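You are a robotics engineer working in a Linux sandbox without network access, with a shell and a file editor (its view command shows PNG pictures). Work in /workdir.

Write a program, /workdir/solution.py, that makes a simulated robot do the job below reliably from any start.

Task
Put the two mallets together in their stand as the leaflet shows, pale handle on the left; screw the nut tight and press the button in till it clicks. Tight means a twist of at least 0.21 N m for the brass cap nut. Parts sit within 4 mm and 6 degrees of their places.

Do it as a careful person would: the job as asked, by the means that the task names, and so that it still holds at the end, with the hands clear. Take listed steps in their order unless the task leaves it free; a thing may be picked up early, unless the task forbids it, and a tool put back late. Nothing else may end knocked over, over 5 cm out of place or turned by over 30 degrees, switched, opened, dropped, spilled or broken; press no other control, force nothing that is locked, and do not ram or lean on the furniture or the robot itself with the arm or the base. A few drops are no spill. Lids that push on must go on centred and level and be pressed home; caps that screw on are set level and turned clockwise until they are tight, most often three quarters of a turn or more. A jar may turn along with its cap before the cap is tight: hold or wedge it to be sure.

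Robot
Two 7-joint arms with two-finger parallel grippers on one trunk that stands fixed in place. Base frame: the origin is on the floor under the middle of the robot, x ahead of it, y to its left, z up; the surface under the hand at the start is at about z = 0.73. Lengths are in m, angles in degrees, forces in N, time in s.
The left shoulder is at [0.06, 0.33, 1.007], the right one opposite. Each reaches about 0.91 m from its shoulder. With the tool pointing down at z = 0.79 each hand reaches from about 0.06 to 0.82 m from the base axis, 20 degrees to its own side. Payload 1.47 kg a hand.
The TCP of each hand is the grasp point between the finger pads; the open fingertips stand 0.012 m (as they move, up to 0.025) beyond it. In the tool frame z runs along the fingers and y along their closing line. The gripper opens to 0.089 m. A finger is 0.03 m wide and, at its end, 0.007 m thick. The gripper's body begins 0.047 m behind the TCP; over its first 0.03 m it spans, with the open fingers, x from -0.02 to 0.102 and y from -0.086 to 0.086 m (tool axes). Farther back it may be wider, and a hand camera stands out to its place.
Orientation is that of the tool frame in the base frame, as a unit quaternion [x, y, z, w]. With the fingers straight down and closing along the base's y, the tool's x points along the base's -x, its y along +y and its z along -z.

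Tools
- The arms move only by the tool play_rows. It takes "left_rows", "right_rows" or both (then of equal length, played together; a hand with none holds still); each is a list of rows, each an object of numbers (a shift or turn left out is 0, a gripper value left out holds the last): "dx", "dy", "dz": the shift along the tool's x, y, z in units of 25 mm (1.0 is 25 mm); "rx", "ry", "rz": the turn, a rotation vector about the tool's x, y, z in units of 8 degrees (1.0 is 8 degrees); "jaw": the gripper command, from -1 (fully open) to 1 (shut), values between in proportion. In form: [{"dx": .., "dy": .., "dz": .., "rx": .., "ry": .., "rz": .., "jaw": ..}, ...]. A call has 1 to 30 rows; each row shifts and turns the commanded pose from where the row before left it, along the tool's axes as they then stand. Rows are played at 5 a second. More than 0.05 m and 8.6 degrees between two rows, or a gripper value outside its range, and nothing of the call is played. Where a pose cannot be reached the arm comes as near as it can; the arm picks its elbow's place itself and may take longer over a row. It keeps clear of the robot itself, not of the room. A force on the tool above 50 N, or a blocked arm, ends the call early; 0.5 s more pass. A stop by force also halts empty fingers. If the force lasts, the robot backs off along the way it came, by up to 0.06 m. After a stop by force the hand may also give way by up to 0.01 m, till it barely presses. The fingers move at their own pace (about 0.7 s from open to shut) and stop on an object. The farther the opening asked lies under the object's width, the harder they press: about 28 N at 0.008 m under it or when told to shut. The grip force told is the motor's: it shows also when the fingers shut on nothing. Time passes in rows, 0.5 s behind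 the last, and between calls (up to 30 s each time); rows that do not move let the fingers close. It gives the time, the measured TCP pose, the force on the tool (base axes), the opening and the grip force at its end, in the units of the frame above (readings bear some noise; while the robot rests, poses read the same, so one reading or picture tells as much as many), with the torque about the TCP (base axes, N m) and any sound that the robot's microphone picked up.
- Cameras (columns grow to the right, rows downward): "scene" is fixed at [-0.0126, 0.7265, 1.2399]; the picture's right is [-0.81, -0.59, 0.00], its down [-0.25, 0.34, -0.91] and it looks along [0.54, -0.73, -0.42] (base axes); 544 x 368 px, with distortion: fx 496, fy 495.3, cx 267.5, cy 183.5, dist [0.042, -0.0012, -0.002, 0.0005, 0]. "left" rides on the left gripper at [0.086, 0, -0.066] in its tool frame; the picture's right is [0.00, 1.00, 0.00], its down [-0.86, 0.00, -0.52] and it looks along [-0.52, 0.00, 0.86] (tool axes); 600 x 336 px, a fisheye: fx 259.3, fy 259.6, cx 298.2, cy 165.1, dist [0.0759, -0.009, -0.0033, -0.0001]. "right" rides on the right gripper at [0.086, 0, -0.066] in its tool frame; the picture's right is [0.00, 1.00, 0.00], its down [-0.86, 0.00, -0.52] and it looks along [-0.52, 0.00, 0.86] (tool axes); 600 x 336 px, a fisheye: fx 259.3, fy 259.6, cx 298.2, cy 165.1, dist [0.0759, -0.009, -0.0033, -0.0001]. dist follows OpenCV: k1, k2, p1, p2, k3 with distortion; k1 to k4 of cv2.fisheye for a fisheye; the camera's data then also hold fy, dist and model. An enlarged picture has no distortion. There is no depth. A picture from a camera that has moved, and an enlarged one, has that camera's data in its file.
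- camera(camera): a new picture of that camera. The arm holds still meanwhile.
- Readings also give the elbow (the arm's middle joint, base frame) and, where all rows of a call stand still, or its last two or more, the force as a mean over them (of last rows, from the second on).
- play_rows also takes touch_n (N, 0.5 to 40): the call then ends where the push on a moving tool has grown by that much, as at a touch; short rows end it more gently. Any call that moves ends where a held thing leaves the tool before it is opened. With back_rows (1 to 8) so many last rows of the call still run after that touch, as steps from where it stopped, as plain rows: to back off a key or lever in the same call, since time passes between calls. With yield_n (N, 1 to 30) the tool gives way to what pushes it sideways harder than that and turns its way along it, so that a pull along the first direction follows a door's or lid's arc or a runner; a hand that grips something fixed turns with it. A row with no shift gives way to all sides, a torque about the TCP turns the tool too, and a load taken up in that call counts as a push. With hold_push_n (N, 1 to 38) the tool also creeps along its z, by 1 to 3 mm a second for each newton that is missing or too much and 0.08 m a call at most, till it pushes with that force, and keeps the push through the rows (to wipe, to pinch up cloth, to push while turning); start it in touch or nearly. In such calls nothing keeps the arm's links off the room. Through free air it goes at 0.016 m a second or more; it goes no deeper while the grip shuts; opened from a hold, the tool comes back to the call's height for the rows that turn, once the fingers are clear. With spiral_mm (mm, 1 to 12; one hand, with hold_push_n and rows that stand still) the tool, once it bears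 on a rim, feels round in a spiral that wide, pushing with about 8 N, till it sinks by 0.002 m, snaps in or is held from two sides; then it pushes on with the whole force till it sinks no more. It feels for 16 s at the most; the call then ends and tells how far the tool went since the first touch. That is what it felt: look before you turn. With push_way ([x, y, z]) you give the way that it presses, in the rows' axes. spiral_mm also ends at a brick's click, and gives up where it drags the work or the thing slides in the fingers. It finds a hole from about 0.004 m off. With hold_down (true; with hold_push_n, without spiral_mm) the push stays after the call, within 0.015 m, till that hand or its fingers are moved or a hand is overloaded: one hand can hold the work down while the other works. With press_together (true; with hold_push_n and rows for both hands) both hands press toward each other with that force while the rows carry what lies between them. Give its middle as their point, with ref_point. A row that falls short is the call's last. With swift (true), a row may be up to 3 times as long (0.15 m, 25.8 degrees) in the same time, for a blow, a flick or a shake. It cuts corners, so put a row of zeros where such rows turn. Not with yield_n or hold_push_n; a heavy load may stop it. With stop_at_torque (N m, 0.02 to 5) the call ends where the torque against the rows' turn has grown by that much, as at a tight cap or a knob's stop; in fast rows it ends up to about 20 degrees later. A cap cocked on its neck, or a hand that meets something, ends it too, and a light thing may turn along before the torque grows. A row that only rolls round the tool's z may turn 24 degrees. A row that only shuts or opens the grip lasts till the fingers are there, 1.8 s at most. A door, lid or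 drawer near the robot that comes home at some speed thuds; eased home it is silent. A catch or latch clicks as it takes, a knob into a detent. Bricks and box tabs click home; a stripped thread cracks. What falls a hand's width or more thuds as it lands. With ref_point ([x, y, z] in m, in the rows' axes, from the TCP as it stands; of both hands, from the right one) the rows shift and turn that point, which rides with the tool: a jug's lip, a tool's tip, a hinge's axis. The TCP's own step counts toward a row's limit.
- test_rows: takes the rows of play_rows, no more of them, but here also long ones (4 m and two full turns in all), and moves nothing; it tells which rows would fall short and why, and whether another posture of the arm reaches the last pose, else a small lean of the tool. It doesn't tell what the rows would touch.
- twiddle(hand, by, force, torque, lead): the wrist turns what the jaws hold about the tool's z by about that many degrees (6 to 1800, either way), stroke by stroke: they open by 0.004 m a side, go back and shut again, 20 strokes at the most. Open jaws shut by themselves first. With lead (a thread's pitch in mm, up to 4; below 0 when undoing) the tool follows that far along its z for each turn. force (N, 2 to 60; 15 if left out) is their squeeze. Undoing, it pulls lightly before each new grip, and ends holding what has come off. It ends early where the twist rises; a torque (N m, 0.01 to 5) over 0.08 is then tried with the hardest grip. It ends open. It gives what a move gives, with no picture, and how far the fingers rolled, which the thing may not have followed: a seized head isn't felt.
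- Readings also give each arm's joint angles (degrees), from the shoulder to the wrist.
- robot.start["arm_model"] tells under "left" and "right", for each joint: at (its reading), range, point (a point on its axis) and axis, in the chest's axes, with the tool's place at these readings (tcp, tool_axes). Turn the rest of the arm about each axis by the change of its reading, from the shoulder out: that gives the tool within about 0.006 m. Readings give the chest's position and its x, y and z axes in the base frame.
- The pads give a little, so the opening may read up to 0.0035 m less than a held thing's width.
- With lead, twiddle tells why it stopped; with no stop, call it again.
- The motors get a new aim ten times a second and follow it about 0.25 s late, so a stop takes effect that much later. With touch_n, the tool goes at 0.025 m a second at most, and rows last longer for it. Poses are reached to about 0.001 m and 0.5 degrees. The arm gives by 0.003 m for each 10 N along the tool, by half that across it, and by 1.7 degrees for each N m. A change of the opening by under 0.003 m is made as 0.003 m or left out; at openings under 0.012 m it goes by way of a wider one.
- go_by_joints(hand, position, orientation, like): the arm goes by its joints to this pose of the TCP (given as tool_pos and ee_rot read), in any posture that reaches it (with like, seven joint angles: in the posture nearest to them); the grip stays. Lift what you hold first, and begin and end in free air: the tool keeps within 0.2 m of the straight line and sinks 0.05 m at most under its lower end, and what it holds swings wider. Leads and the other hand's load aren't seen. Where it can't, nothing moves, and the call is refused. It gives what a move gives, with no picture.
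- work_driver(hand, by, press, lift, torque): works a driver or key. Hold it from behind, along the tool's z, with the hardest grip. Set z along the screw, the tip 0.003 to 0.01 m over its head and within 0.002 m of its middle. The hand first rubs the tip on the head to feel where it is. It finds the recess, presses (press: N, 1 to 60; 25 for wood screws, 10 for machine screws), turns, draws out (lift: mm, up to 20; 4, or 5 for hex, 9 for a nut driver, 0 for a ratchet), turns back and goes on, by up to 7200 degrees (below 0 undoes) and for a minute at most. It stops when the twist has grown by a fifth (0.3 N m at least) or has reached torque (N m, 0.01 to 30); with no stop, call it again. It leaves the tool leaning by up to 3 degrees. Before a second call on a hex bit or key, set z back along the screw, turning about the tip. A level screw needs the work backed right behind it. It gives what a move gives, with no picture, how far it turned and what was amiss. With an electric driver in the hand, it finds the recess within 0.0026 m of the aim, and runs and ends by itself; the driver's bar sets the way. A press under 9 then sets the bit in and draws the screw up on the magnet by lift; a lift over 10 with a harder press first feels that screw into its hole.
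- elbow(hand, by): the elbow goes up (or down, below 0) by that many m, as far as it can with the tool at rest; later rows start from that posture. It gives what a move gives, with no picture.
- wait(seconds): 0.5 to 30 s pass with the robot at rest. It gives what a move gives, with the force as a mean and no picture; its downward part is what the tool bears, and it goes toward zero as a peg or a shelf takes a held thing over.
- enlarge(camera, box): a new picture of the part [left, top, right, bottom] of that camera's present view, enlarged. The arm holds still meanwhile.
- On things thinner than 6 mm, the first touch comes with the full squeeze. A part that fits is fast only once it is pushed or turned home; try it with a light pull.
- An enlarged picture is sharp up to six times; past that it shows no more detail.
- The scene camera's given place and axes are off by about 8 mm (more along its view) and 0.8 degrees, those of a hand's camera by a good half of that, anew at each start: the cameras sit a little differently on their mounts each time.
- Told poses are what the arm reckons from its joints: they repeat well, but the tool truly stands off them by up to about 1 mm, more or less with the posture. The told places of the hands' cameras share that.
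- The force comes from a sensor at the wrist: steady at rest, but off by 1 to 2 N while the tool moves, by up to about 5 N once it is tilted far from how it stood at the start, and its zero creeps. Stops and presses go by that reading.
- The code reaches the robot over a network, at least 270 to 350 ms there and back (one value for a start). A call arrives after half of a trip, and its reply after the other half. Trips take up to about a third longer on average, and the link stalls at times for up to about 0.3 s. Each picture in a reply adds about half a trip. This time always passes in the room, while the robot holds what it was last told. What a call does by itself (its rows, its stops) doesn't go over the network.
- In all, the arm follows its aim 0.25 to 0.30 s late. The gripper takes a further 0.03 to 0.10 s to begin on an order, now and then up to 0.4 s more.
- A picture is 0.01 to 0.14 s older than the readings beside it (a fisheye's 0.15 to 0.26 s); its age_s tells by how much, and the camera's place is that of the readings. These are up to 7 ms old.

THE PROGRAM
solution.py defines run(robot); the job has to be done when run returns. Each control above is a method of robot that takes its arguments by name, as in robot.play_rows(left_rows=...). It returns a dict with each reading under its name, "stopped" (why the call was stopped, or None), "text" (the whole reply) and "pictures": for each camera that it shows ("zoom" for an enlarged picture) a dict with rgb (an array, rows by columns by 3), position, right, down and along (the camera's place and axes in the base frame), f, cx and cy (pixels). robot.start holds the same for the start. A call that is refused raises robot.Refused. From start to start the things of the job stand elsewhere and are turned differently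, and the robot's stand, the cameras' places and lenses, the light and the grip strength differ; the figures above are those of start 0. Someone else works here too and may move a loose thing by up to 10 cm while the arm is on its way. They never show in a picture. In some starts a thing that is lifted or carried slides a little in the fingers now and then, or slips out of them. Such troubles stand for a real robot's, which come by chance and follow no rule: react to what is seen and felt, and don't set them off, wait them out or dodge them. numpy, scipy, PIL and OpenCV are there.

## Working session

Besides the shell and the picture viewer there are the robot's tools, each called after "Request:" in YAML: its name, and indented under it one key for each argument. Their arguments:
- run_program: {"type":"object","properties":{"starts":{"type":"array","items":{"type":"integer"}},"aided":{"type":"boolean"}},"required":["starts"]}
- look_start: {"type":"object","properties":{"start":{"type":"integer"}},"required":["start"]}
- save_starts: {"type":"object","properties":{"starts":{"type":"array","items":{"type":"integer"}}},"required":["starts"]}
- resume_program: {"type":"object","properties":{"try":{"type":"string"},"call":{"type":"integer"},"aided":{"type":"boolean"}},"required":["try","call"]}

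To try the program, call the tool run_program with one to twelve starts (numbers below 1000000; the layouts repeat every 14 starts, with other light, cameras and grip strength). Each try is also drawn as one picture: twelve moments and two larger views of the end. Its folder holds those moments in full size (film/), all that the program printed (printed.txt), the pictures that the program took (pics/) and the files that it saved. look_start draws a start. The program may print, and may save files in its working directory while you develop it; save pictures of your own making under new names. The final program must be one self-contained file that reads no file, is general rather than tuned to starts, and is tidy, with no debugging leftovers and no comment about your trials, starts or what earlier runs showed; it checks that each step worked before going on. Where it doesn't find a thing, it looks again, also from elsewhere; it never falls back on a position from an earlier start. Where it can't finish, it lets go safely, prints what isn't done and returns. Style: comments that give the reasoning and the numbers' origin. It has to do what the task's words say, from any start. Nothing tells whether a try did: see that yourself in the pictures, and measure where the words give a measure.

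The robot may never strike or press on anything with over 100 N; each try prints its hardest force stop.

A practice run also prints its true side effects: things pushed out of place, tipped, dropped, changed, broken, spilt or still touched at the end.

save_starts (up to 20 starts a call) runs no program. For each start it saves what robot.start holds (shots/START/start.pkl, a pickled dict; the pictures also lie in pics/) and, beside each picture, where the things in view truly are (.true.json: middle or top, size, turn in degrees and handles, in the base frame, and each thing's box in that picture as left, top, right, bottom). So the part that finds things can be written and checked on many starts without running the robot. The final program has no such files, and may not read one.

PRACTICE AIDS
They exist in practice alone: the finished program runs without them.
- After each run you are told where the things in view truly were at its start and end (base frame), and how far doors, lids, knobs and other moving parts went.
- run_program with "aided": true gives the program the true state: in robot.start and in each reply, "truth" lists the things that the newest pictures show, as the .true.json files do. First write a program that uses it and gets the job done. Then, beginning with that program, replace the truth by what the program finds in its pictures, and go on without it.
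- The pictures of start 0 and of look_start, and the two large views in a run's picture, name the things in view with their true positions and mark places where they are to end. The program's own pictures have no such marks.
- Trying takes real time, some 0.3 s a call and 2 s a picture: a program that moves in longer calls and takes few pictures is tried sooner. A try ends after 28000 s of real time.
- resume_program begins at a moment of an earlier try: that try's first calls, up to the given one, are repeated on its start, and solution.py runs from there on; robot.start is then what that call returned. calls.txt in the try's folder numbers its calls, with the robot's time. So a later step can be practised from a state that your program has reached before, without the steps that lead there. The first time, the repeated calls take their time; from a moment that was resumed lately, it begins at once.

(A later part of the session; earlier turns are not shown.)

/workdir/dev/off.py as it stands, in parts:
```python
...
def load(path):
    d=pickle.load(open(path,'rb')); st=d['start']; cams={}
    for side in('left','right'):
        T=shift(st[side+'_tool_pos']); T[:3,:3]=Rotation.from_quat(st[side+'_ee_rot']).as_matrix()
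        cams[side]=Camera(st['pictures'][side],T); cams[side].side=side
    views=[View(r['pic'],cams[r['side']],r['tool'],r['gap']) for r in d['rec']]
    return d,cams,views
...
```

```bash
cd /workdir/dev; cat p60_plan.py; sed -n 1,200p p70_job.py
```

```text
# ---------------------------------------------------------------------------
# Choosing grasps. Costs are in one rough unit: 1 is a slight drawback, AWKWARD is worth a detour.
# ---------------------------------------------------------------------------
EVERY_YAW = np.arange(0, 360, 15)
CLEARANCE = 2 * MM      # of the fingertips over what a part stands on: twice the error of the told poses
OPENING = 14 * MM       # beyond a part's width, on the way to it and from it
HOVER = 12 * MM         # of a part's foot over what it is to go on
AWKWARD = 5.5

Plan = namedtuple("Plan", "cost arm grasp way posture")


def tip_corners(gap):
    return np.array([(x, y, fingertip(gap)) for x in (-PAD, PAD) for y in (-gap / 2 - 7 * MM, gap / 2 + 7 * MM)])


def lift_over(tool, height):
    """How far the tool has to rise for its fingertips to be at that height."""
    return max(height - apply(tool, tip_corners(30 * MM))[:, 2].min(), 0)


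def alike_yaws(part, pose):
    """The turns about the vertical after which the part looks the same."""
    return (0, 180) if part.period else (0,) if part.turns_matter(pose) else EVERY_YAW


class Seat:
    """A place for a part, with its `pose` there.

    The part meets its host `rise` above that, and is first held aside so that the `host`'s tip shows. The
    fingers stay above the part's height `floor`, and leave by way of the height `top`. Where it has to be
    `exact`, slanted holds are not good enough."""

    def __init__(self, part, pose, rise=0.0, host=None, floor=None, top=0.0, exact=False, coaxial=False):
        heights = apply(pose, part.shape.hull)[:, 2]
        self.part, self.pose, self.rise, self.host, self.exact, self.coaxial = part, pose, rise, host, exact, coaxial
        self.floor, self.top = heights.min() if floor is None else pose[2, 3] + floor, max(heights.max(), top)
        self.goals = np.array([yawed(pose, part.shape.middle, yaw) for yaw in alike_yaws(part, pose)])

    def ways(self, grasp):
        """For each yaw the tool's poses: looking, over the seat, half way down, at the seat, and clear again."""
        tools = self.goals @ grasp
        ways = np.repeat(tools[:, None], 5, 1)
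        ways[..., 2, 3] += np.r_[np.array([1, 1, 0.5, 0]) * (self.rise + HOVER), lift_over(tools[0], self.top + 5 * MM)]
        if self.host is not None:
            # What lies toward the camera's side of the load is not hidden by the fingers. Go back from there
            # until the load does not hide it either, with 8 mm to spare. A camera that hangs far under the
            # hand would have the host between itself and the load, so that hand stays short of the host too.
            ahead = unit((tools[:, :3, 0] + tools[:, :3, 2] * (-1 if -0.8 < tools[0, 2, 0] < 0 else 1)) * [1, 1, 0])
            asides = self.part.shape.hull[:, 0].max() + np.arange(22, 100, 10) * MM
            hidden = blocked(self.host + np.outer(asides - 19 * MM, ahead[0]), apply(ways[0, 0], EYE),
                             self.part.shape, ways[0, 0] @ inv(grasp), 0)
            # A glimpse through the load's bore does not count.
            ways[:, 0, :3, 3] -= (asides[hidden].max(initial=asides[0] - 10 * MM) + 10 * MM) * ahead
        return ways


class Spot(Seat):
    """A place on the table, where a part let go as in `lie` comes to rest as in `rest`. It is planned 6 mm
    high: where the fingertips reach the table first, the part drops that little."""

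    def __init__(self, part, place, lie, rest):
        super().__init__(part, place @ resting(part.shape, lie, 6 * MM))
        self.floor, self.rest = TABLE, place @ resting(part.shape, rest)


def grasps(part, start, floor, seat):
    """Grasps (cost, the tool in the part's frame) with which the part can be taken from `start`, where the
    fingers have to stay above the height `floor`, and be put at the seat."""
    ups = np.array([start[2, :3], seat.pose[2, :3]])
    floors = np.array([floor - start[2, 3], seat.floor - seat.pose[2, 3]]) + CLEARANCE
    tip, (skin, berths) = fingertip(part.width), hand_skin(round(part.width / MM) + 1)
    corners = np.vstack([tip_corners(part.width), tip_corners(part.width + OPENING)])
    # Where the middle of the hold may lie between the pads.
    spots = np.array([(x, 0, z) for x in np.arange(-14, 15) * MM for z in tip - np.arange(-2, 32) * MM])
    found = []
    # The pads give enough to turn a nut with the tool a few degrees off its axis; each degree adds 4 mm of reach.
    pitches = (0, 2, 4, 6) if seat.coaxial else range(-60, 181, 15)
    for (frame, half, slanted), pitch, roll in itertools.product(part.holds, pitches, (0, 180)):
        R = (frame @ leaning(0, pitch) @ turn(Z, roll))[:3, :3]
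        tilts, askew = np.array([angle(-R[:, 2], up) for up in ups]), np.abs(ups @ R[:, 1])
        if slanted:
            possible = not seat.exact and 0.1 < askew[0] and askew.max() < 0.55
        else:
            # Negative pitches would only repeat the others, turned by half a turn.
            possible = pitch >= 0 and askew.max() < 0.3
        if not possible or tilts[0] > 70 or tilts[1] > 92 or (seat.coaxial and tilts[1] > 12):
            continue
        # A grip is the better, the more of the hold lies well inside the pads, which are 36 mm long.
        bearing = grid(np.zeros(3), half, 2 * MM).reshape(-1, 3)[:, [0, 2, 1]] @ frame[:3, :3].T @ R
        x, _, z = np.moveaxis(spots[:, None] + bearing, -1, 0)
        hold = np.clip(np.min([PAD - np.abs(x), tip - z, z - tip + 36 * MM], 0) / (8 * MM), 0, 1).mean(1)
        origins = frame[:3, 3] - spots @ R.T
        hold[(origins @ ups.T + (corners @ R.T @ ups.T).min(0) < floors).any(1)] = -1
        if seat.coaxial:
            hold[np.abs(spots[:, 0]) > 0.5 * MM] = -1
        # With the camera underneath, the pictures are taken at a grazing angle.
        cost = 2 * max(0, -(ups @ R[:, 0]).min()) + (tilts[0] / 50) ** 2 + 1.5 * slanted + 2 * askew[0]
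        cost += seat.coaxial * pitch ** 2 / 4
        # A grasp that has been tried twice already may be what keeps the part from its place.
        cost += 1.5 * max(sum(np.allclose(R, tried[:3, :3]) for tried in part.tried) - 1, 0)
        # Where room is short, a grip near one edge of the pads may still be possible.
        chosen = {}
        for side in (0, 1, -1):
            liking = hold - 2 * np.abs(spots[:, 0]) + 2 * spots[:, 2] + side * 30 * spots[:, 0]
            while hold[i := liking.argmax()] > 0.12 and liking[i] > -1 and i not in chosen:
                grasp = shift(origins[i])
                grasp[:3, :3] = R
                if min((apply(T @ grasp, skin)[:, 2] - berths).min() for T in (start, seat.pose)) < TABLE:
                    break
                if (part.shape.distance(apply(grasp, skin)) > 1.5 * berths - 0.5 * MM).all():
                    chosen[i] = (cost + 3 * (1 - hold[i]) + 0.8 * abs(side), grasp)
                else:
                    # The part would touch the hand itself: try 4 mm nearer the tips.
                    liking[spots[:, 2] < spots[i, 2] + 4 * MM] = -2
        found += chosen.values()
    return sorted(found, key=lambda f: f[0])


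def best_way(arm, ways, gap, extra=0.0, ignore=(), beside=None):
    """The way that suits the arm best and leaves the hand room: (cost, index, posture at its start)."""
    q, costs = arm.postures(ways, beside)
    costs = costs + extra
    alive = np.flatnonzero(np.isfinite(costs))
    if len(alive):
        room = arm.hand_room(ways[alive].reshape(-1, 4, 4), gap, ignore=ignore).reshape(len(alive), -1).min(1)
        costs[alive] = np.where(room < 0, np.inf, costs[alive] + 2 * (1 - room))
    return costs.min(), costs.argmin(), q[costs.argmin()]


def best_placing(arm, seat, grasp, extra=0.0, beside=None):
    """As best_way, for a seat; the load needs room too where it is held aside."""
    part, ways = seat.part, seat.ways(grasp)
    free = arm.bench.room(apply(ways[:, 0] @ inv(grasp), part.shape.hull), 0, [part]) >= 0
    return best_way(arm, ways, part.width + OPENING, np.where(free, extra, np.inf), [part], beside)


def takings(arms, start, seat):
    """Plans to take the seat's part from the pose `start`, with grasps that suit the seat, the best grasps first."""
    bench, part = arms[0].bench, seat.part
    points = apply(start, part.shape.hull)
    holder = bench.holder(points)
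    # The fingers' height over the block is seen to by grasps().
    ignore = [part, holder] if holder is bench.block else [part]
    for (cost, grasp), arm in itertools.product(grasps(part, start, points[:, 2].min() if holder else TABLE, seat), arms):
        # The fingers come straight down, from so high that the camera has the whole part in view.
        tools = np.array([yawed(start, part.shape.middle, yaw) @ grasp for yaw in alike_yaws(part, start)])
        ways = np.repeat(tools[:, None], 4, 1)
        ways[..., 2, 3] += np.array([1, 0.6, 0.3, 0]) * max(60 * MM, lift_over(tools[0], points[:, 2].max() + 25 * MM))
        taking, i, posture = best_way(arm, ways, part.width + OPENING, ignore=ignore)
        if np.isfinite(taking):
            yield Plan(cost + taking, arm, grasp, ways[i], posture)


def best_plan(plans, seat, enough=6):
    """The best of the first few plans that also get the part to the seat; one of infinite cost if none does."""
    whole = (plan._replace(cost=plan.cost + best_placing(plan.arm, seat, plan.grasp)[0]) for plan in plans)
    return min(itertools.islice((plan for plan in whole if np.isfinite(plan.cost)), enough),
               key=lambda plan: plan.cost, default=Plan(np.inf, None, None, None, None))


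def free_spots(bench, arms, part, count=4):
    """Bare places on the table, the roomiest and the handiest for both arms first."""
    cells = grid(bench.MIDDLE, bench.HALF, bench.CELL)
    room = bench.clearance(cells + 10 * MM * Z, [part])
    bare = ndimage.distance_transform_edt(np.pad(bench.bare, 1))[1:-1, 1:-1] * bench.CELL
    # A tool that points straight down reaches 0.7 m from the shoulder; near the stand or behind it, it is hemmed in.
    reach = np.max([np.linalg.norm((cells - arm.chain.points[0])[..., :2], axis=2) for arm in arms], 0)
    cost = (2 * np.maximum(part.shape.radius + 0.05 - np.minimum(room, bare), 0) + np.maximum(reach - 0.62, 0)
            + np.maximum(0.1 - bench.stand.distance(cells), 0) + 0.3 * (cells[..., 0] > bench.stand.middle[0]))
    # What topples or rolls should have 0.1 m to go to the table's edge.
    cost += 1.5 * np.maximum(bench.front() + 0.1 - cells[..., 0], 0)
    cost[np.minimum(room, bare) < part.shape.radius + 12 * MM] = np.inf
    spots = []
    while len(spots) < count and np.isfinite(cost.min()):
        spots.append(cells[np.unravel_index(cost.argmin(), cost.shape)] * [1, 1, 0])
        cost[np.linalg.norm((cells - spots[-1])[..., :2], axis=2) < 0.05] = np.inf
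    return spots


# ---------------------------------------------------------------------------
# The job
# ---------------------------------------------------------------------------
# A step of the leaflet: the part, the handle that it belongs to, and three heights over that handle's butt (mm):
# of the part's foot when it is home, when it first meets the handle, and when the fingers let go of it.
Step = namedtuple("Step", "part handle home meets let_go")

TIGHT = 0.3             # N m: the 0.21 asked for, and a margin for the wrist's reading
LEAD = 1.25             # mm a turn: the M8 thread of the stud
SHOWS = 0.7             # the least mark for a part that is expected in a place; an empty place gets under 0.3
TRIES = 12              # setbacks in any one step before the job is given up


class NotFound(Setback):
    """A part is nowhere to be seen."""


class Job:
    def __init__(self, robot):
        self.bench = bench = Bench()
        readings = dict(robot.start)
        self.left, self.right = self.arms = [Arm(robot, side, readings, bench) for side in ("left", "right")]
        self.left.other, self.right.other = self.right, self.left
        pale, brown = bench.pale, bench.brown
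        # The leaflet's order. The nut rests 2 mm deep on the stud until it is turned; the button is let go with
        # its peg 6 mm in, as the fingers would meet the cross head, and is pressed home from there.
        self.steps = [Step(pale, pale, 0, 42, 0), Step(brown, brown, 0, 42, 0),
                      Step(bench.ferrules[0], pale, 120, 208, 120), Step(bench.ferrules[1], brown, 120, 180, 120),
                      Step(bench.head, pale, 134, 208, 134), Step(bench.nut, pale, 209, 218, 216),
                      Step(bench.cross, brown, 134, 180, 134), Step(bench.button, brown, 167, 180, 174)]
        self.mounted, self.done = set(), set()      # the parts that are in the stand, and those that are home too
        self.leans = {pale: np.eye(4), brown: np.eye(4)}    # how each handle has moved from standing straight
        self.calibrated, self.clicked, self.stocks = False, False, 0

    # --- where things belong
    def straight(self, handle, height=0):
        """The pose of a part with its foot that high (mm) on a handle that stands straight in its hole.

        The pale handle's hole is the left one, toward +y; the cross head lies along the stand."""
        side = 1 if handle is self.bench.pale else -1
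        return self.bench.stand.pose @ shift([0, side * HOLE_SPACING / 2, HOLE_FLOOR + height * MM]) @ turn(Z, 90)

    def stack(self, handle):
        """The steps whose parts are mounted: the handle's own, and those of what is on it."""
        return [step for step in self.steps if step.handle is handle and step.part in self.mounted]

    def to_do(self):
        return [step for step in self.steps if step.part not in self.done]

    def on_axis(self, step, height):
        return self.leans[step.handle] @ self.straight(step.handle, height)

    def askew(self, step):
        """The turn (degrees) of the cross head out of the stand's line, if it is over 4 of the 6 allowed; else 0."""
        yaw = wrap(heading(step.part.pose[:3, 0]) - heading(self.straight(step.handle)[:3, 0]), 180)
        return yaw if step.part is self.bench.cross and abs(yaw) > 4 else 0

    def is_home(self, step):
        return abs((inv(self.on_axis(step, step.home)) @ step.part.pose)[2, 3]) < 2.5 * MM and not self.askew(step)

    def seat(self, step):
        part, bench = step.part, self.bench
        tip = apply(self.on_axis(step, 0), step.handle.shape.hull[:, 2].max() * Z)
        # On the pale handle a bore has to be lifted over the stud too, which stands 10 mm above the tenon.
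        rise = (step.meets - step.let_go + 10 * (step.meets == 208)) * MM
        return Seat(part, self.on_axis(step, step.let_go), rise, None if part is step.handle else tip,
                    7 * MM if part is bench.button else None, tip[2], exact=True, coaxial=part is bench.nut)

    # --- looking
    def survey(self):
        """Find the stand and the leaflet, and calibrate each hand's camera on the stand."""
        bench, views = self.bench, []
        self.right.rest()
        for x, y in ((0.62, 0.12), (0.57, 0.3), (0.62, -0.1), (0.72, 0.1)):
            views.append(overlook(self.left, np.array([x, y, TABLE])))
            bench.find(bench.stand, views, np.arange(-30, 31, 6))
            bench.find_leaflet(views)
            if bench.stand.pose is not None and bench.leaflet.pose is not None:
                break
        else:
            raise Setback("the stand or its leaflet was not seen")
        # With the leaflet known, all else is lower than 0.1 m.
        bench.set_clutter(np.full(bench.bare.shape, 0.1))
        poses = []
        for arm in self.arms:
            arm.other.rest()
            views = [overlook(arm, bench.stand.middle), *circle_stand(arm, bench)]
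            poses.append(bench.calibrate(arm.camera, views))
        bench.stand.pose = blend(*poses, 0.5)
        bench.stand.pose[2, 3] = TABLE
        self.calibrated = True

    def take_stock(self):
        """Look over the whole table, find every loose thing afresh, and map what else is there."""
        bench, views = self.bench, []
        loose = [part for part in bench.parts if part not in self.mounted]
        # At first all parts are laid out the usual way up; one that was lost sight of since may lie anyhow.
        fallen = [part for part in loose if part.pose is None and self.stocks]
        # Each time from 25 mm further round, so that nothing stays hidden behind a finger or a handle.
        foot = bench.stand.pose[:3, 3] + apply(turn(Z, 135 * self.stocks), 25 * MM * X) * bool(self.stocks)
        self.stocks += 1
        # The second round is only for parts that the first did not show.
        for points in ([(-0.1, -0.45), (-0.12, -0.15), (0.06, -0.2), (0.04, 0.05), (-0.1, 0.28)],
                       [(-0.16, 0.05), (0.1, 0.3), (0.15, -0.05), (0.05, -0.45), (-0.16, -0.3)]):
            for point in foot + np.pad(points, ((0, 0), (0, 1))):
                arm = self.left if point[1] > 0 else self.right
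                arm.other.rest()
                arm.grip(FULL_GAP)
                with contextlib.suppress(Setback):
                    views.append(overlook(arm, point))
            bench.find_parts(loose, views, fallen)
            missing = [part for part in loose if part.pose is None]
            if not missing:
                break
            fallen += missing
        bench.find_leaflet(views)
        bench.map_clutter(views)

    def measure_stack(self, arm, handle):
        """See how a handle leans in its hole, and how high its uppermost part sits. Returns whether that part shows."""
        steps = self.stack(handle)
        # The nut and the button can stand anywhere between two heights, so they say nothing about the handle.
        last, firm = steps[-1], [s for s in steps if s.let_go == s.home]
        tip = apply(handle.pose, handle.shape.hull[:, 2].max() * Z) + 28 * MM * np.vstack([np.eye(3), -np.eye(3)])
        view = arm.photo(np.vstack([tip, *(s.part.points() for s in (firm[-1], last) if s.part is not handle)]))
        others = self.bench.known([s.part for s in firm]) + ([Placed(arm.load.shape, arm.pose @ arm.load_pose)] if arm.load else [])
        straight = [Placed(s.part.shape, self.straight(handle, s.home)) for s in firm]

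        def lean(v):
            return about(self.straight(handle, 20)[:3, 3], nudge(v))

        # The hole leaves the handle 1.5 degrees of play each way. The shifts take up the camera's own error,
        # which the load shares; more than 4 mm of it is a mismatch.
        crossed = any(s.part is self.bench.cross for s in firm)
        starts = [(0, 0, 0, a, b, 0) for a in (0, -1.1, 1.1) for b in (0, -1.1, 1.1)]
        starts += [(0, 0, 0, 0, 0, yaw) for yaw in range(-88, 90, 8) if crossed and not arm.load]
        fits = [fit([view], straight, lean, (0.7, 0.7, 0.5, 1, 1, 3 if crossed else 0.01), 2 * MM, others, s) for s in starts]
        v, support = max(fits, key=lambda f: f[1].sum() + f[1][-1] - np.maximum(np.abs(f[0][:3]) - 4, 0).sum())
        placed = [Placed(t.shape, lean(v) @ t.pose) for t in straight]
        if last not in firm:
            others = [t for t in others if t is not last.part]
            home = Placed(last.part.shape, lean(v) @ self.straight(handle, last.home))
            (up,), edges = max((fit([view], [home], lambda u: shift(u[0] * MM * home.pose[:3, 2]), [3], 1.5 * MM, others + placed, [u])
                                for u in range(0, last.let_go - last.home + 2, 2)), key=lambda f: f[1][0])
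            placed, support = [*placed, Placed(home.shape, home.pose @ shift(up * MM * Z))], [*support, *edges]
        marks = [mark(view.colour_share(t, others + [o for o in placed if o is not t]), edges) for t, edges in zip(placed, support)]
        # A load may hide all but the handle's tip, and then that is all that matters. The nut and the button
        # may have toppled where they stood, so that a good deal of their colour is there all the same.
        if (max(marks) if arm.load else marks[-1]) < (SHOWS if last in firm else SURE):
            return False
        self.leans[handle] = lean(v)
        for step, t in zip(steps, placed):
            step.part.pose = t.pose
        return True

    def inspect(self):
        """Look at the stand from the front, and count as mounted, or as home, only what shows so."""
        # The part that went astray may have dropped into its place.
        for step in self.to_do()[:1]:
            if step.part.pose is None:
                self.mount(step, step.home)
        if not self.mounted:
            return
        arm, point = self.left, self.bench.stand.pose[:3, 3] + 0.17 * Z
        options = list(itertools.product((0.26, 0.3, 0.34), range(-45, 31, 15), (55, 45, 35)))
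        # Each time from another side, so that one misleading glint or shadow does not settle the matter.
        side = (-15, 0, -30, 15)[self.stocks % 4]
        arm.other.rest()
        arm.grip(FULL_GAP)
        arm.go_to_one_of([arm.viewpoint(point, distance, bearing, tilt, 0) for distance, bearing, tilt in options],
                         np.array([10 * distance + abs(bearing - side) / 30 - tilt / 15 for distance, bearing, tilt in options]))
        for handle in (self.bench.pale, self.bench.brown):
            for step in self.stack(handle)[::-1]:
                if self.measure_stack(arm, handle):
                    self.done -= {s.part for s in self.stack(handle) if not self.is_home(s)}
                    break
                self.unmount(step)

    def mount(self, step, height):
        step.part.pose = self.on_axis(step, height)
        self.mounted.add(step.part)

    def unmount(self, step):
        step.part.pose, self.leans[step.handle] = None, np.eye(4)
        self.mounted.discard(step.part)
        self.done.discard(step.part)

    def measure_load(self, arm):
        """See how the part lies in the fingers: it can have slid along the pads, or swung between them.
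        Returns whether it lies about as was thought."""
        part, tool = arm.load, arm.pose
        pose, pivot = tool @ arm.load_pose, (fingertip(part.width) - 8 * MM) * Z
        view = arm.photo(apply(pose, part.shape.hull * 1.3 - 0.3 * part.shape.middle))

        def move(v):
            return tool @ about(pivot, nudge(v)) @ inv(tool)

        fits = []
```

```bash
cd /workdir/dev; sed -n 200,640p p70_job.py
```

```text
        fits = []
        for far, swing in ((0, 0), (4, 7), (9, 16)):
            starts = {(x, 0, z, 0, ry, 0) for x in (-far, 0, far) for z in (-far, 0, far) for ry in (-swing, 0, swing)}
            fits += [fit([view], [Placed(part.shape, pose)], move, (3, 1, 3, 0.3, 4, 0.3), 2.5 * MM, self.mounted, s) for s in starts]
            v, support = max(fits, key=lambda f: f[1][0])
            # With most of its edges in place, no other pose can match better.
            if support[0] > 0.7:
                break
        if mark(view.colour_share(Placed(part.shape, move(v) @ pose), self.mounted), support[0]) < SHOWS:
            raise Setback(f"the {part.name} cannot be made out in the fingers")
        arm.load_pose = inv(tool) @ move(v) @ pose
        return norm(v[:3]) < 5 and norm(v[3:]) < 5

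    # --- taking and putting
    def holds(self, arm):
        """The pads give by up to 3.5 mm; any other opening means that the part is gone, or is held askew."""
        return -6 * MM < arm.gap - arm.load.width < 3 * MM

    def check_hold(self, arm):
        if not self.holds(arm):
            raise Setback(f"the fingers are {arm.gap / MM:.0f} mm apart on the {arm.load.name}")

    def reach_for(self, part, plan):
        """Bring the open fingers round the part. Returns the pose over it from which they came down."""
        arm = plan.arm
        arm.other.rest()
        arm.grip(part.width + OPENING)
        arm.travel(plan.way[0], plan.posture)
        # Someone may have moved it meanwhile, so look again from close by.
        view = arm.photo(apply(part.pose, part.shape.hull * 1.5 - 0.5 * part.shape.middle))
        score, pose = self.bench.examine(part, [view], part.pose, 12 * MM)
        if score < SURE:
            self.bench.let_downs.append((part, part.middle))
            part.pose = None
            raise Setback(f"the {part.name} is not where it was seen")
        way = pose @ inv(part.pose) @ plan.way
        part.pose = pose
        arm.slide(way[0])
        if arm.feel(way[-1], touch_n=5) and arm.pose[2, 3] > way[-1][2, 3] + 1.5 * MM:
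            raise Setback(f"the fingers met something on their way to the {part.name}")
        arm.settle(way[-1], np.zeros(3))
        return way[0]

    def take(self, part, plan):
        part.tried.append(plan.grasp)
        arm, above = plan.arm, self.reach_for(part, plan)
        arm.grip(0)
        arm.load, arm.load_pose, arm.origin, part.pose = part, inv(plan.grasp), part.pose, None
        if not self.holds(arm):
            gap = arm.gap
            self.let_go(arm, above[2, 3] - arm.pose[2, 3])
            raise Setback(f"the fingers shut to {gap / MM:.0f} mm on the {part.name}")
        arm.slide(above)
        self.check_hold(arm)

    def let_go(self, arm, rise):
        part, arm.load = arm.load, None
        arm.grip(max(part.width, arm.gap) + OPENING)
        arm.rise(rise)

    def present(self, arm, seat):
        """Carry the load to the seat and measure it in the fingers. Returns the pose that it is to get."""
        for _ in range(3):
            grasp = inv(arm.load_pose)
            ways = seat.ways(grasp)
            detour = np.array([norm(rotvec(inv(arm.pose) @ way[0])) for way in ways])
            cost, i, posture = best_placing(arm, seat, grasp, np.minimum(detour / 60, 0.5), arm.other.q)
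            if not np.isfinite(cost):
                raise Setback(f"there is no way to place the {arm.load.name} as it lies in the fingers")
            arm.travel(ways[i, 0], posture)
            self.check_hold(arm)
            if self.measure_load(arm):
                break
        return seat.goals[i]

    def lower(self, arm, goal, start, beyond):
        """Hold the load `start` over the goal, then feel down, to `beyond` it. Returns how far short it stops."""
        axis, tool = goal[:3, 2] if goal[2, 2] > 0.95 else Z, goal @ inv(arm.load_pose)

        def short():
            return (apply(arm.pose @ arm.load_pose, np.zeros(3)) - goal[:3, 3]) @ axis

        arm.slide(shift(max(short(), start) * axis) @ tool)
        arm.slide(shift(start * axis) @ tool)
        arm.settle(shift(start * axis) @ tool, arm.load_pose[:3, 3])
        # Where the way is short, so are the rows: at 10 mm a second the push ends at about 12 N.
        touched = arm.feel(shift(-beyond * axis) @ tool, (5 if start > 20 * MM else 2) * MM, touch_n=4)
        self.check_hold(arm)
        return short() if touched else -np.inf

    def put_down(self, arm, spot):
        goal = self.present(arm, spot)
        if not -10 * MM < self.lower(arm, goal, 4 * MM, 11 * MM) < 2 * MM:
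            raise Setback(f"the {spot.part.name} did not meet the table where it should")
        spot.part.pose = goal @ inv(spot.pose) @ spot.rest
        self.let_go(arm, lift_over(arm.pose, spot.top + 30 * MM))

    def detour(self, part, seat, later, limit):
        """The first move (plan, spot) of the shortest chain of moves over the table after which the part gets
        to its seat, each at a cost under `limit`. Only a part that has no other way is moved more than once."""
        places = free_spots(self.bench, self.arms, part)
        untried = [[Spot(part, shift(place) @ turn(Z, yaw), lie, rest) for place in places
                    for yaw in range(0, part.period or 360, 45 if part.turns_matter(lie) else 360)]
                   for lie, rest in [*zip(part.lies, part.lies), *part.topples]]
        reached = [(None, part.pose)]
        for first, start in reached:
            for spots in filter(None, untried):
                plans = list(itertools.islice(takings(self.arms, start, spots[0]), 10))
                for spot in list(spots) if plans else ():
                    plan = best_plan(plans, spot, 4 if first is None else 1)
                    if plan.cost < limit:
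                        with later():
                            if best_plan(takings(self.arms, spot.rest, seat), seat, 2).cost < min(limit, 2 * AWKWARD):
                                return first or (plan, spot)
                        spots.remove(spot)
                        if limit == np.inf:
                            reached.append((first or (plan, spot), spot.rest))
        return None

    def prepare(self, step, later=contextlib.nullcontext):
        """A plan that takes the step's part to its seat. If there is no good one, as the bench will be `later`,
        the part is first moved to a free place on the table, which hands it over or turns it round."""
        part = step.part
        for moves_left in range(4, -1, -1):
            with later():
                seat = self.seat(step)
                plan = best_plan(takings(self.arms, part.pose, seat), seat)
            move = plan.cost > AWKWARD and moves_left and part not in self.mounted and self.detour(part, seat, later, plan.cost - 1)
            if not move:
                return plan
            self.take(part, move[0])
            self.put_down(move[0].arm, move[1])

    @contextlib.contextmanager
    def as_before(self, step):
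        """Lets the bench be for a while as it will be when that step's turn comes."""
        earlier = [s for s in self.steps[:self.steps.index(step)] if s.part not in self.mounted]
        poses = [s.part.pose for s in earlier]
        for s in earlier:
            s.part.pose = self.on_axis(s, s.home)
        try:
            yield
        finally:
            for s, pose in zip(earlier, poses):
                s.part.pose = pose

    # --- the steps
    def bring(self, arm, step):
        """Bring the load onto its handle, or into its hole, as far as it goes by itself."""
        part, depth = step.part, (step.meets - step.let_go) * MM
        nut, button = part is self.bench.nut, part is self.bench.button
        # A part that has slid on by 40 mm drops the rest of the way, and a button that has missed its bore
        # stands 6 mm too high. The nut has only its first thread to go onto.
        play = 2.5 * MM if nut else 4 * MM
        # A picture tells distance worst, and would err in the same way again: later tries aim nearer and farther.
        for farther in (0, 1.2 * MM, -1.2 * MM, 0):
            seat = self.seat(step)
            goal = self.present(arm, seat)
            if part is not step.handle:
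                # If the load hides the handle after all, the lean that was last seen has to do.
                self.measure_stack(arm, step.handle)
                goal = self.on_axis(step, step.let_go) @ inv(seat.pose) @ goal
            sight = unit((goal[:3, 3] - apply(goal @ inv(arm.load_pose), EYE)) * [1, 1, 0])
            short = self.lower(arm, shift(farther * sight) @ goal, depth + 4 * MM, 7 * MM)
            if not nut and (-5 * MM if button else 1.5 * MM) < short < depth + 3 * MM:
                # It binds, or rests on a chamfer; the button meets a springy first catch, which gives at about 8 N.
                # Push it on, giving way to the sides, then take the push off: it would throw a part that is let go.
                heard = arm.press(14 if button else 8, 20, yield_n=2).get("heard")
                self.clicked = button and bool(heard)
                arm.press(2, 10)
                self.check_hold(arm)
            if button:
                # A peg that has met the rim gives way in the fingers, and then seems to be in.
                with contextlib.suppress(Setback):
                    self.measure_load(arm)
            if np.isfinite(short):
                short = (arm.pose @ arm.load_pose)[2, 3] - goal[2, 3]
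            if -5 * MM < short < play:
                return
            arm.slide(shift((seat.rise + HOVER - max(short, -6 * MM)) * goal[:3, 2]) @ arm.pose)
            self.check_hold(arm)
        raise Setback(f"the {part.name} does not go into its place")

    def leave(self, arm, step):
        """Let go of the part, and see that it stays on its handle."""
        arm.load = None
        self.mount(step, step.let_go)
        arm.grip(step.part.width + OPENING)
        arm.rise(lift_over(arm.pose, self.seat(step).top + 25 * MM))
        if not self.measure_stack(arm, step.handle):
            raise Setback(f"the {step.part.name} does not show in its place")

    def straighten(self, step):
        """Turn the cross head on its handle until it lies along the stand."""
        part = step.part

        def way_on(plan):
            turns = [about(part.middle, turn(Z, -share * self.askew(step))) for share in np.linspace(0, 1, 6)]
            return np.array([[T @ plan.way[-1] for T in turns] + [turns[-1] @ pose for pose in plan.way[-2::-1]]])

        plan = next((plan for plan in takings(self.arms, part.pose, self.seat(step))
                     if np.isfinite(best_way(plan.arm, way_on(plan), part.width + OPENING, ignore=[part])[0])), None)
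        if plan is None:
            raise NoWay(f"no hand has room to turn the {part.name}")
        self.reach_for(part, plan)
        plan.arm.grip(0)
        plan.arm.slide(about(part.middle, turn(Z, -self.askew(step))) @ plan.arm.pose)
        self.leave(plan.arm, step)

    def steady(self, arm, handle):
        """Take the handle by its waist, 88 mm over the butt: it would turn along with the nut."""
        waist = apply(handle.pose, 88 * MM * Z)
        options = list(itertools.product(range(-60, 61, 10), (77, 68, 85, 60), (0, 180)))
        ways = np.array([[shift(waist) @ leaning(arm.bearing(waist) + side, tilt) @ turn(Z, roll) @ shift(-back * MM * Z)
                          for back in (70, 50, 30, 10)] for side, tilt, roll in options])
        cost, i, posture = best_way(arm, ways, 50 * MM, np.array([abs(tilt - 77) / 20 for _, tilt, _ in options]), beside=arm.other.q)
        if not np.isfinite(cost):
            raise Setback(f"the {arm.side} hand cannot get at the {handle.name}")
        arm.grip(50 * MM)
        arm.travel(ways[i, 0], posture)
        arm.way_back = ways[i, 0]
        if arm.feel(ways[i, -1], touch_n=5):
            raise Setback(f"the fingers met something on their way to the {handle.name}")
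        arm.settle(ways[i, -1], np.zeros(3))
        arm.grip(0)
        if not 20 * MM < arm.gap < 34 * MM:
            raise Setback(f"the {handle.name} is not between the fingers")

    def stop_steadying(self, arm):
        if arm.way_back is not None:
            arm.grip(50 * MM)
            arm.slide(arm.way_back)
            arm.way_back = None

    def screw_nut(self, step, plan):
        """Set the nut on the stud, unless it is there already, and turn it until it is tight."""
        nut, arm = step.part, plan.arm
        if nut in self.mounted:
            self.reach_for(nut, plan)
            self.steady(arm.other, step.handle)
            # It may have jammed on its way, so ease it first.
            turns, foot = [-120, 480], nut.pose[:3, 3]
        else:
            self.take(nut, plan)
            self.present(arm, self.seat(step))
            self.steady(arm.other, step.handle)
            self.bring(arm, step)
            turns, foot = [360], (arm.pose @ arm.load_pose)[:3, 3]
            arm.load = None
            self.mount(step, step.let_go)
        # After a first turn the nut stays on by itself. The fingers then go down to just over the head, from
        # where they reach the nut on all of its seven turns.
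        low = arm.pose[:3, 3] + self.on_axis(step, step.home)[:3, 3] - foot
        for by in turns + [900] * 4:
            why = arm.call("twiddle", hand=arm.side, by=by, force=15, torque=TIGHT, lead=np.sign(by) * LEAD)["stopped"]
            if by > 0:
                if why:
                    break
                arm.slide(shift(low - arm.pose[:3, 3]) @ arm.pose)
        if "torque asked for" not in (why or ""):
            raise Setback(f"the nut did not get tight: {why or 'it turns on and on'}")
        self.stop_steadying(arm.other)
        self.leave(arm, step)

    def touch(self, part, spot, onward, ignore=()):
        """Set the shut fingertips down on a spot of the part's top, in a posture from which they can go on by
        the vector `onward`. Returns the arm, and the pose from which it came down."""
        options = list(itertools.product(EVERY_YAW, (0, 10, 20, 30, 45), (0, 90, -90)))
        tools = np.array([leaning(yaw, tilt) @ turn(Z, roll) for yaw, tilt, roll in options])
        # A leaning tool bears on the lower edge of its tips, which are 32 by 14 mm.
        bearing = np.c_[np.sign(np.round(tools[:, 2, :2], 3)) * (-13 * MM, -5 * MM), [fingertip(0)] * len(tools)]
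        ways = np.array([[shift(spot + off) @ tool @ shift(-edge) for off in (30 * MM * Z, 6 * MM * Z, -6 * MM * Z, onward)]
                         for tool, edge in zip(tools, bearing)])
        # Their length helps with a part that rolls under them.
        costs = np.array([tilt / 10 + abs(roll) / 45 for _, tilt, roll in options]) + 2 * np.abs(tools[:, :3, 1] @ unit(onward))
        (cost, i, posture), arm = min(((best_way(arm, ways, 0, costs, [part, *ignore]), arm) for arm in self.arms),
                                      key=lambda f: f[0][0] + 0.5 * f[1].at_rest())
        if not np.isfinite(cost):
            raise NoWay(f"no fingertips reach the {part.name}")
        arm.other.rest()
        arm.grip(0)
        arm.travel(ways[i, 0], posture)
        arm.settle(ways[i, 1], np.zeros(3))
        if not arm.feel(ways[i, 2], 1.5 * MM, touch_n=2.5):
            raise Setback(f"the fingertips did not meet the {part.name}")
        return arm, ways[i, 0]

    def draw_out(self, part):
        """Draw a part that the fingers cannot get round 30 mm toward open room, by its top."""
        points, steps = part.points(), np.array([turn(Z, yaw)[:3, 0] for yaw in EVERY_YAW[::2]]) * 30 * MM
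        room = sum(self.bench.clearance(points + share * steps[:, None], [part]).min(1) for share in (0.3, 0.6, 1))
        spots = free_spots(self.bench, self.arms, part, 1) or [self.bench.MIDDLE]
        liking = room + 0.3 * steps @ unit((spots[0] - part.middle) * [1, 1, 0])
        # A little chance keeps a pull that did not help from being made over and over.
        order = np.argsort(self.left.random.normal(-liking, 3 * MM))
        crown = points[points[:, 2] > points[:, 2].max() - 1.5 * MM]
        # If there is no room over its middle, there may be over its leading edge.
        for step, ahead in itertools.product(steps[order[:5]], (0, 0.8)):
            with contextlib.suppress(NoWay):
                arm, above = self.touch(part, crown.mean(0) + ahead * (crown[(crown @ step).argmax()] - crown.mean(0)), step)
                part.pose = None
                arm.feel(shift(step) @ arm.pose, 3 * MM, hold_push_n=4, push_way=arm.down())
                arm.rise(40 * MM)
                return arm.slide(shift(step + 10 * MM * Z) @ above)

    def press_button(self, step):
        """Press the button with the shut fingertips, harder and harder, until it clicks."""
        crown = apply(step.part.pose, step.part.shape.hull[:, 2].max() * Z)
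        arm, above = self.touch(step.part, crown, -9 * MM * Z, [self.bench.cross, step.handle])
        self.clicked = any(arm.press(newtons, 10).get("heard") for newtons in (8, 15, 22, 30, 38))
        # The rows count from the commanded pose, which the pressing has left up to 30 mm too deep.
        arm.rise(40 * MM)
        arm.slide(shift(10 * MM * Z) @ above)
        arm.grip(FULL_GAP)
        if not self.measure_stack(arm, step.handle) or not (self.clicked or self.is_home(step)):
            raise Setback("the button did not click home")

    def do(self, step):
        bench, part = self.bench, step.part
        if part.pose is None:
            raise NotFound(f"the {part.name} was not found")
        if part not in self.mounted or part is bench.nut:
            plan = self.prepare(step)
            if not np.isfinite(plan.cost):
                if part not in self.mounted:
                    self.draw_out(part)
                raise Setback(f"no arm could take the {part.name} as it lay")
            if part is bench.nut:
                self.screw_nut(step, plan)
            else:
                self.take(part, plan)
                self.bring(plan.arm, step)
                self.leave(plan.arm, step)
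        if self.askew(step):
            self.straighten(step)
        # A button that goes easily has clicked home while it was still held.
        if part is bench.button and not (self.clicked and self.is_home(step)):
            self.press_button(step)
        if not self.is_home(step):
            raise Setback(f"the {part.name} does not sit as it should")
        self.done.add(part)

    # --- after a setback
    def withdraw(self, arm):
        """Open fingers that have nothing to carry, and rise until hand and load are clear of everything."""
        if arm.load and not self.holds(arm):
            # Fingers that have lost their part on its way down a handle shut on that handle.
            on_handle = any(h.distance(apply(arm.pose, fingertip(arm.gap) * Z)) < 3 * MM for h in self.bench.cradles if h in self.mounted)
            if on_handle or arm.gap < 3 * MM:
                arm.load = None
        self.stop_steadying(arm)
        if not arm.load and arm.reading("gripper_force") > 5:
            arm.grip(arm.gap + 2 * OPENING)
        poses = np.array([shift(up * Z) @ arm.pose for up in np.arange(0, 0.16, 0.01)])
        clear = arm.hand_room(poses, arm.gap, arm.load_points(), 10 * MM) >= 0
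        if not clear[0]:
            arm.slide(poses[clear.argmax() or -1])

    def put_back(self, arm):
        """Lay the load down by feel, as it may lie anyhow in the fingers: where it was taken, or on a free spot."""
        part, grasp = arm.load, inv(arm.load_pose)
        spots = [shift(spot) @ turn(Z, yaw) @ resting(part.shape, lie) for lie in part.lies
                 for spot in free_spots(self.bench, self.arms, part) for yaw in range(0, 360, 90)]
        arm.other.rest()
        for place in [arm.origin] + spots:
            seat = Seat(part, shift(15 * MM * Z) @ place, rise=20 * MM)
            cost, i, posture = best_placing(arm, seat, grasp, beside=arm.other.q)
            if np.isfinite(cost):
                arm.travel(seat.ways(grasp)[i, 0], posture)
                return self.put_here(arm)
        raise Setback(f"there is no place to put the {part.name} down")

    def put_here(self, arm):
        height = arm.pose[2, 3]
        arm.feel(shift((TABLE - height) * Z) @ arm.pose, 3 * MM, touch_n=4)
        self.let_go(arm, height - arm.pose[2, 3])

    def free_hands(self):
        # Fingers that have just lost their part need a moment to shut.
        self.left.call("wait", seconds=1)
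        for arm in self.arms:
            self.withdraw(arm)
        for arm in self.arms:
            if arm.load:
                self.put_back(arm)

    # --- the whole
    def attempt(self):
        """Go on from whatever state the bench is in, until the job is done or something goes wrong."""
        if self.stocks:
            self.free_hands()
            self.inspect()
        elif not self.calibrated:
            self.survey()
        if any(step.part not in self.mounted for step in self.steps):
            self.take_stock()
        # A part that lies close to the stand may be out of reach once the handles stand: move it beforehand.
        for step in self.steps[4:] if not self.mounted else ():
            if step.part.pose is not None and step.part is not self.bench.nut:
                self.prepare(step, functools.partial(self.as_before, step))
        for step in self.to_do():
            self.do(step)
        self.inspect()
        if self.to_do():
            raise Setback(f"the {self.to_do()[0].part.name} did not stay in its place")

    def run(self):
        setbacks = Counter()
        while max(setbacks.values(), default=0) < TRIES:
            try:
                self.attempt()
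                break
            except Setback as setback:
                print(f"Setback: {setback}.")
                # A search takes in the whole table, each time from other places; four of them are enough.
                setbacks[len(self.done)] += 3 if isinstance(setback, NotFound) else 1
        with contextlib.suppress(Setback):
            self.free_hands()
        for arm in self.arms:
            with contextlib.suppress(Setback):
                if arm.load:
                    self.put_here(arm)
                arm.rest()
        missing = [step.part.name for step in self.to_do()]
        print(f"Not done: {', '.join(missing)}." if missing else "Both mallets stand assembled; the nut is tight, the button in.")


def run(robot):
    Job(robot).run()
```

```bash
cat /tmp/dryA.txt
```

```text
(no output)
```

```bash
cd /workdir; ls runs | tail -15; ls runs/042_start169; cat runs/042_start169/printed.txt | tail -5; cat mk.sh; cat dev/dry.py | head -80
```

```text
041_start155
041_start156
041_start157
042_start158
042_start159
042_start160
042_start161
042_start162
042_start163
042_start164
042_start165
042_start166
042_start167
042_start168
042_start169
calls.txt
film
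film.png
log.txt
ov0044.png
ov0056.png
ov0068.png
ov0071.png
ov0079.png
ov0087.png
ov0092.png
ov0104.png
ov0105.png
ov0111.png
ov0114.png
ov0121.png
ov0122.png
ov0132.png
ov0136.png
ov0147.png
ov0148.png
ov0156.png
ov0160.png
ov0171.png
ov0185.png
ov0186.png
ov0201.png
ov0211.png
ov0218.png
ov0219.png
ov0229.png
ov0233.png
ov0244.png
ov0245.png
ov0251.png
ov0254.png
ov0268.png
ov0276.png
ov0277.png
pics
printed.txt
rec.pkl
solution.py
Both mallets stand assembled; the nut is tight, the button in.
calls 281 time 794.9 cpu 136
#!/bin/bash
cd /workdir/dev; cat p[0-9][0-9]_*.py "$@" > ../solution.py; python3 -m py_compile ../solution.py
# kinematic dry run on random layouts: dry.py first last [spread]
from off import *
import traceback
ST=pickle.load(open('/workdir/shots/0/start.pkl','rb'))
def sample(seed, wide=0.0):
    r=np.random.default_rng(seed); U=lambda a,b:r.uniform(a-wide,b+wide)
    s=np.array([r.choice([.575,.625,.675,.725]),r.choice([.02,.07,.12,.17]),0]); b=Bench(); T={}
    def put(things):
        for t,p in things:
            P=apply(p,t.shape.skin(6*MM))
            if P[:,0].min()<s[0]-0.235 or any(o.distance(P).min()<(8*MM) for o in b.known()): return False
        for t,p in things: t.pose=p
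        return True
    b.stand.pose=shift(s+TABLE*Z)
    off=apply(np.eye(4),LEAFLET.middle)*[1,1,0]
    while not put([(b.leaflet,shift(s+[r.uniform(.12,.235),U(-.1,.12),TABLE])@turn(Z,r.uniform(-7,7))@shift(-off))]): pass
    while True:
        F=shift(s+[U(-.11,.02),U(.15,.26),0])@turn(Z,r.uniform(-35,35))
        p=F@resting(b.pale.shape,turn(Y,90),CRADLE_RISE); q=shift(F[:3,1]*0.07)@p
        if put([(b.pale,p),(b.brown,q),(b.cradles[b.pale],p),(b.cradles[b.brown],q)]): break
    while True:
        F=shift(s+[U(-.175,-.02),U(-.33,-.155),0])@turn(Z,r.uniform(65,115)); at=lambda x,part:(part,F@shift(x*X)@resting(part.shape,np.eye(4),BLOCK_TOP))
        if put([(b.block,F@shift(TABLE*Z)),at(.072,b.ferrules[0]),at(.022,b.ferrules[1]),at(-.025,b.nut)]): break
    for part in(b.head,b.cross,b.button):
        while not put([(part,shift(s+[U(-.2,.14),U(-.46,.04),0])@turn(Z,r.uniform(0,360)*bool(part.period))@resting(part.shape,np.eye(4)))]): pass
    return [t.pose for t in b.things]
class Fake:
    class Refused(Exception): pass
    def __init__(s): s.start=ST; s.r={k:v for k,v in ST.items() if k.startswith(('left_','right_'))}; s.n=0; s.tw=0
    def arm(s,h): return s.job.left if h=='left' else s.job.right
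    def set(s,h,q,T): s.r.update({h+'_tool_pos':T[:3,3],h+'_ee_rot':Rotation.from_matrix(T[:3,:3]).as_quat(),h+'_joint angles':np.degrees(q)})
    def go_by_joints(s,hand,position,orientation,like):
        s.n+=1; s.r.update({hand+'_tool_pos':position,hand+'_ee_rot':orientation,hand+'_joint angles':like}); return dict(s.r,stopped=None)
    def wait(s,**k): return dict(s.r,stopped=None)
    def twiddle(s,hand,**k):
        s.tw+=1; s.r[hand+'_finger_gap']=0.044; return dict(s.r,stopped='torque asked for' if s.tw%3==0 else None)
    def play_rows(s,left_rows=None,right_rows=None,**o):
        h='left' if left_rows else 'right'; a=s.arm(h); T,q=a.pose,a.q; s.n+=1
        for row in left_rows or right_rows:
            if 'jaw' in row:
                g=(1-row['jaw'])/2*FULL_GAP; tip=apply(T,np.array([(x,0,z) for x in(-.015,-.008,0,.008,.015) for z in(-.01,0,.01,.022)]))
                near=[p for p in s.job.bench.parts if p.pose is not None and p.distance(tip).min()<1*MM]
                s.r[h+'_finger_gap']=max(g,min(near,key=lambda p:p.distance(tip).min()).width) if near and g<1e-4 else g
            elif row:
                D=shift(np.array([row['dx'],row['dy'],row['dz']])*.025); D[:3,:3]=Rotation.from_rotvec(np.radians(8*np.array([row['rx'],row['ry'],row['rz']]))).as_matrix(); T=T@D
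                lo,hi=a.chain.low,a.chain.high; a.chain.low,a.chain.high=lo-.1,hi+.1
                q1,ok=a.chain.solve(T[None],q[None],10); q=q1[0]; a.chain.low,a.chain.high=lo,hi
                if not ok[0]: T=a.chain.forward(q1)[0][0]
        s.set(h,q,T); return dict(s.r,stopped='touch' if o.get('touch_n')==2.5 else None,heard='snap' if o.get('hold_push_n')==15 else None)
def dry(poses,verbose=False):
    R=Fake(); job=Job(R); R.job=job; b=job.bench; truth=dict(zip(b.things,poses)); s=poses[0][:3,3]; notes=[]
    for a in job.arms: a.photo=lambda *k:None; a.camera.table_hue=np.zeros(2)
    def find(thing,*a): thing.pose=truth[thing]
    b.find=find; b.find_leaflet=lambda v:find(b.leaflet); b.calibrate=lambda *a:truth[b.stand].copy()
    def find_parts(parts,views,fallen):
        for t in [*parts,b.block]: find(t)
        if job.stocks==1:
            for c in b.cradles.values(): find(c)
    b.find_parts=find_parts
    def map_clutter(v):
        c=grid(b.MIDDLE,b.HALF,b.CELL); d=c-s; junk=(d[...,1]<-.565)&(d[...,0]>-.18); b.set_clutter(junk*.03)
        b.bare=(d[...,0]>-.235)&(d[...,0]<.3)&(d[...,1]<.42)&~junk&(b.clearance(c+3*MM*Z)>6*MM)
    b.map_clutter=map_clutter; b.examine=lambda part,v,pose,*a:(1.5,pose); job.measure_load=lambda a:True
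    def measure_stack(arm,handle):
        for st in job.stack(handle): st.part.pose=job.on_axis(st,st.home if st.part is not b.button or job.clicked else st.let_go)
        return True
    job.measure_stack=measure_stack
    def lower(arm,goal,start,beyond):
        tool=goal@inv(arm.load_pose); arm.slide(shift(start*Z)@tool); arm.settle(shift(start*Z)@tool,arm.load_pose[:3,3]); arm.slide(tool); arm.settle(tool,np.zeros(3)); return 0.0
    job.lower=lower
    pd=job.put_down
    def put_down(arm,spot): pd(arm,spot); truth[spot.part]=spot.part.pose; notes.append('moved '+spot.part.name)
    job.put_down=put_down
    ph=job.put_here
    def put_here(arm):
        part=arm.load; P=arm.pose@arm.load_pose; truth[part]=shift((TABLE-apply(P,part.shape.hull)[:,2].min())*Z)@P; job.let_go(arm,0.05)
    job.put_here=put_here
    do=job.draw_out
    def draw_out(part):
        t=job.touch; P=part.pose; got=[]
```

```bash
cd /workdir; grep -h "Setback:" runs/03[0-9]_*/printed.txt runs/04*/printed.txt | sort | uniq -c | sort -rn | head -40; sleep 420; cat /tmp/dryA.txt
```

```text
     18 Setback: the button cannot be made out in the fingers.
     14 Setback: the button does not go into its place.
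     11 Setback: no arm could take the button as it lay.
      7 Setback: the cross head slipped out of the fingers.
      5 Setback: the cap nut slipped out of the fingers.
      4 Setback: the second ferrule was not found.
      4 Setback: the first ferrule slipped out of the fingers.
      4 Setback: the button does not show in its place.
      3 Setback: the second ferrule slipped out of the fingers.
      3 Setback: the button slipped out of the fingers.
      3 Setback: the button is not where it was seen.
      3 Setback: the brown handle slipped out of the fingers.
      2 Setback: the fingertips did not meet the button.
      2 Setback: the cross head is not where it was seen.
      1 Setback: the right arm was stopped in row 3 (right hand): the force on the tool passed its limit at 84 N (the readings are from after the stop); the commanded pose is now the measured one.
      1 Setback: the left arm was stopped in row 1 (left hand): the force on the tool passed its limit at 50 N (the readings are from after the stop); the commanded pose is now the measured one.
      1 Setback: the fingers shut to 0 mm on the cross head.
      1 Setback: the fingers shut to 0 mm on the button.
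      1 Setback: the fingers met something on their way to the dark head.
      1 Setback: the dark head slipped out of the fingers.
      1 Setback: the brown handle does not show as it should.
      1 Setback: no arm could take the second ferrule as it lay.
3 FAIL [0.725 0.02 ] 166 189s 1.3 1.2 3.6 2.6 0.5 drew cap nut True Setback: no arm could take the cap nut as it lay. Setback: no arm could take the cap nut as it lay. Setback: no arm could take the cap nut as it lay. Setback: no arm could take the cap nut as it lay. Setback: no arm could take the cap nut as it lay. Not done: cap nut, cross head, button.
4 OK  [0.675 0.17 ] 177 51s 1.6 1.6 3.6 2.2 0.8 1.9 2.9 1.9
5 OK  [0.675 0.17 ] 178 48s 1.6 1.6 3.6 2.4 0.4 4.1 3.1 2.5
6 OK  [0.625 0.12 ] 171 62s 1.6 1.6 3.6 2.2 0.3 1.9 2.5 2.2
7 OK  [0.725 0.12 ] 192 64s 1.5 1.5 3.7 2.7 1.3 1.8 moved cap nut 4.6 3.8 2.5
```

```bash
cd /workdir; cat dev/t49.py; python3 - <<'E'
import json,glob
for k in range(14):
    fs=glob.glob(f'shots/{k}/pics/*true.json')+glob.glob(f'shots/{k}/*true.json')
    seen={}
    for f in fs:
        d=json.load(open(f))
        L=d if isinstance(d,list) else d.get('things',d)
        for t in L:
            seen[t['name']]=t
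    if k==0: print(list(seen))
    s=[t for n,t in seen.items() if 'stand' in n]
    print(k,[(t['name'],t.get('middle') or t.get('top'),t.get('turn')) for t in s])
E
```

```text
from dry import *
R=Fake(); job=Job(R); R.job=job; b=job.bench; P=sample(2)
b.set_clutter(np.zeros(b.bare.shape))
for t,p in zip(b.things,P): t.pose=p
for sx in (.675,.725,.75,.775):
  for sy in (-0.08,-0.03,.02,.07,.12,.17,.22):
    d=shift(np.array([sx,sy,0])-P[0][:3,3]*[1,1,0])
    for t,p in zip(b.things,P): t.pose=d@p
    st=job.steps[5]
    with job.as_before(st):
        seat=job.seat(st); G=grasps(b.nut,b.nut.pose,TABLE+BLOCK_TOP,seat)
        print(sx,sy,[[round(c+best_placing(a,seat,g)[0],1) for c,g in G[::2]] for a in job.arms],flush=True)
['pale studded handle', 'brass ferrule', 'dark tapered head', 'brown bored handle', 'pale cross head', 'brass cap nut', 'dark wooden button', 'fittings block', 'handle cradle', 'mallet leaflet']
0 []
1 []
2 []
3 []
4 []
5 []
6 []
7 []
8 []
9 []
10 []
11 []
12 []
13 []
```

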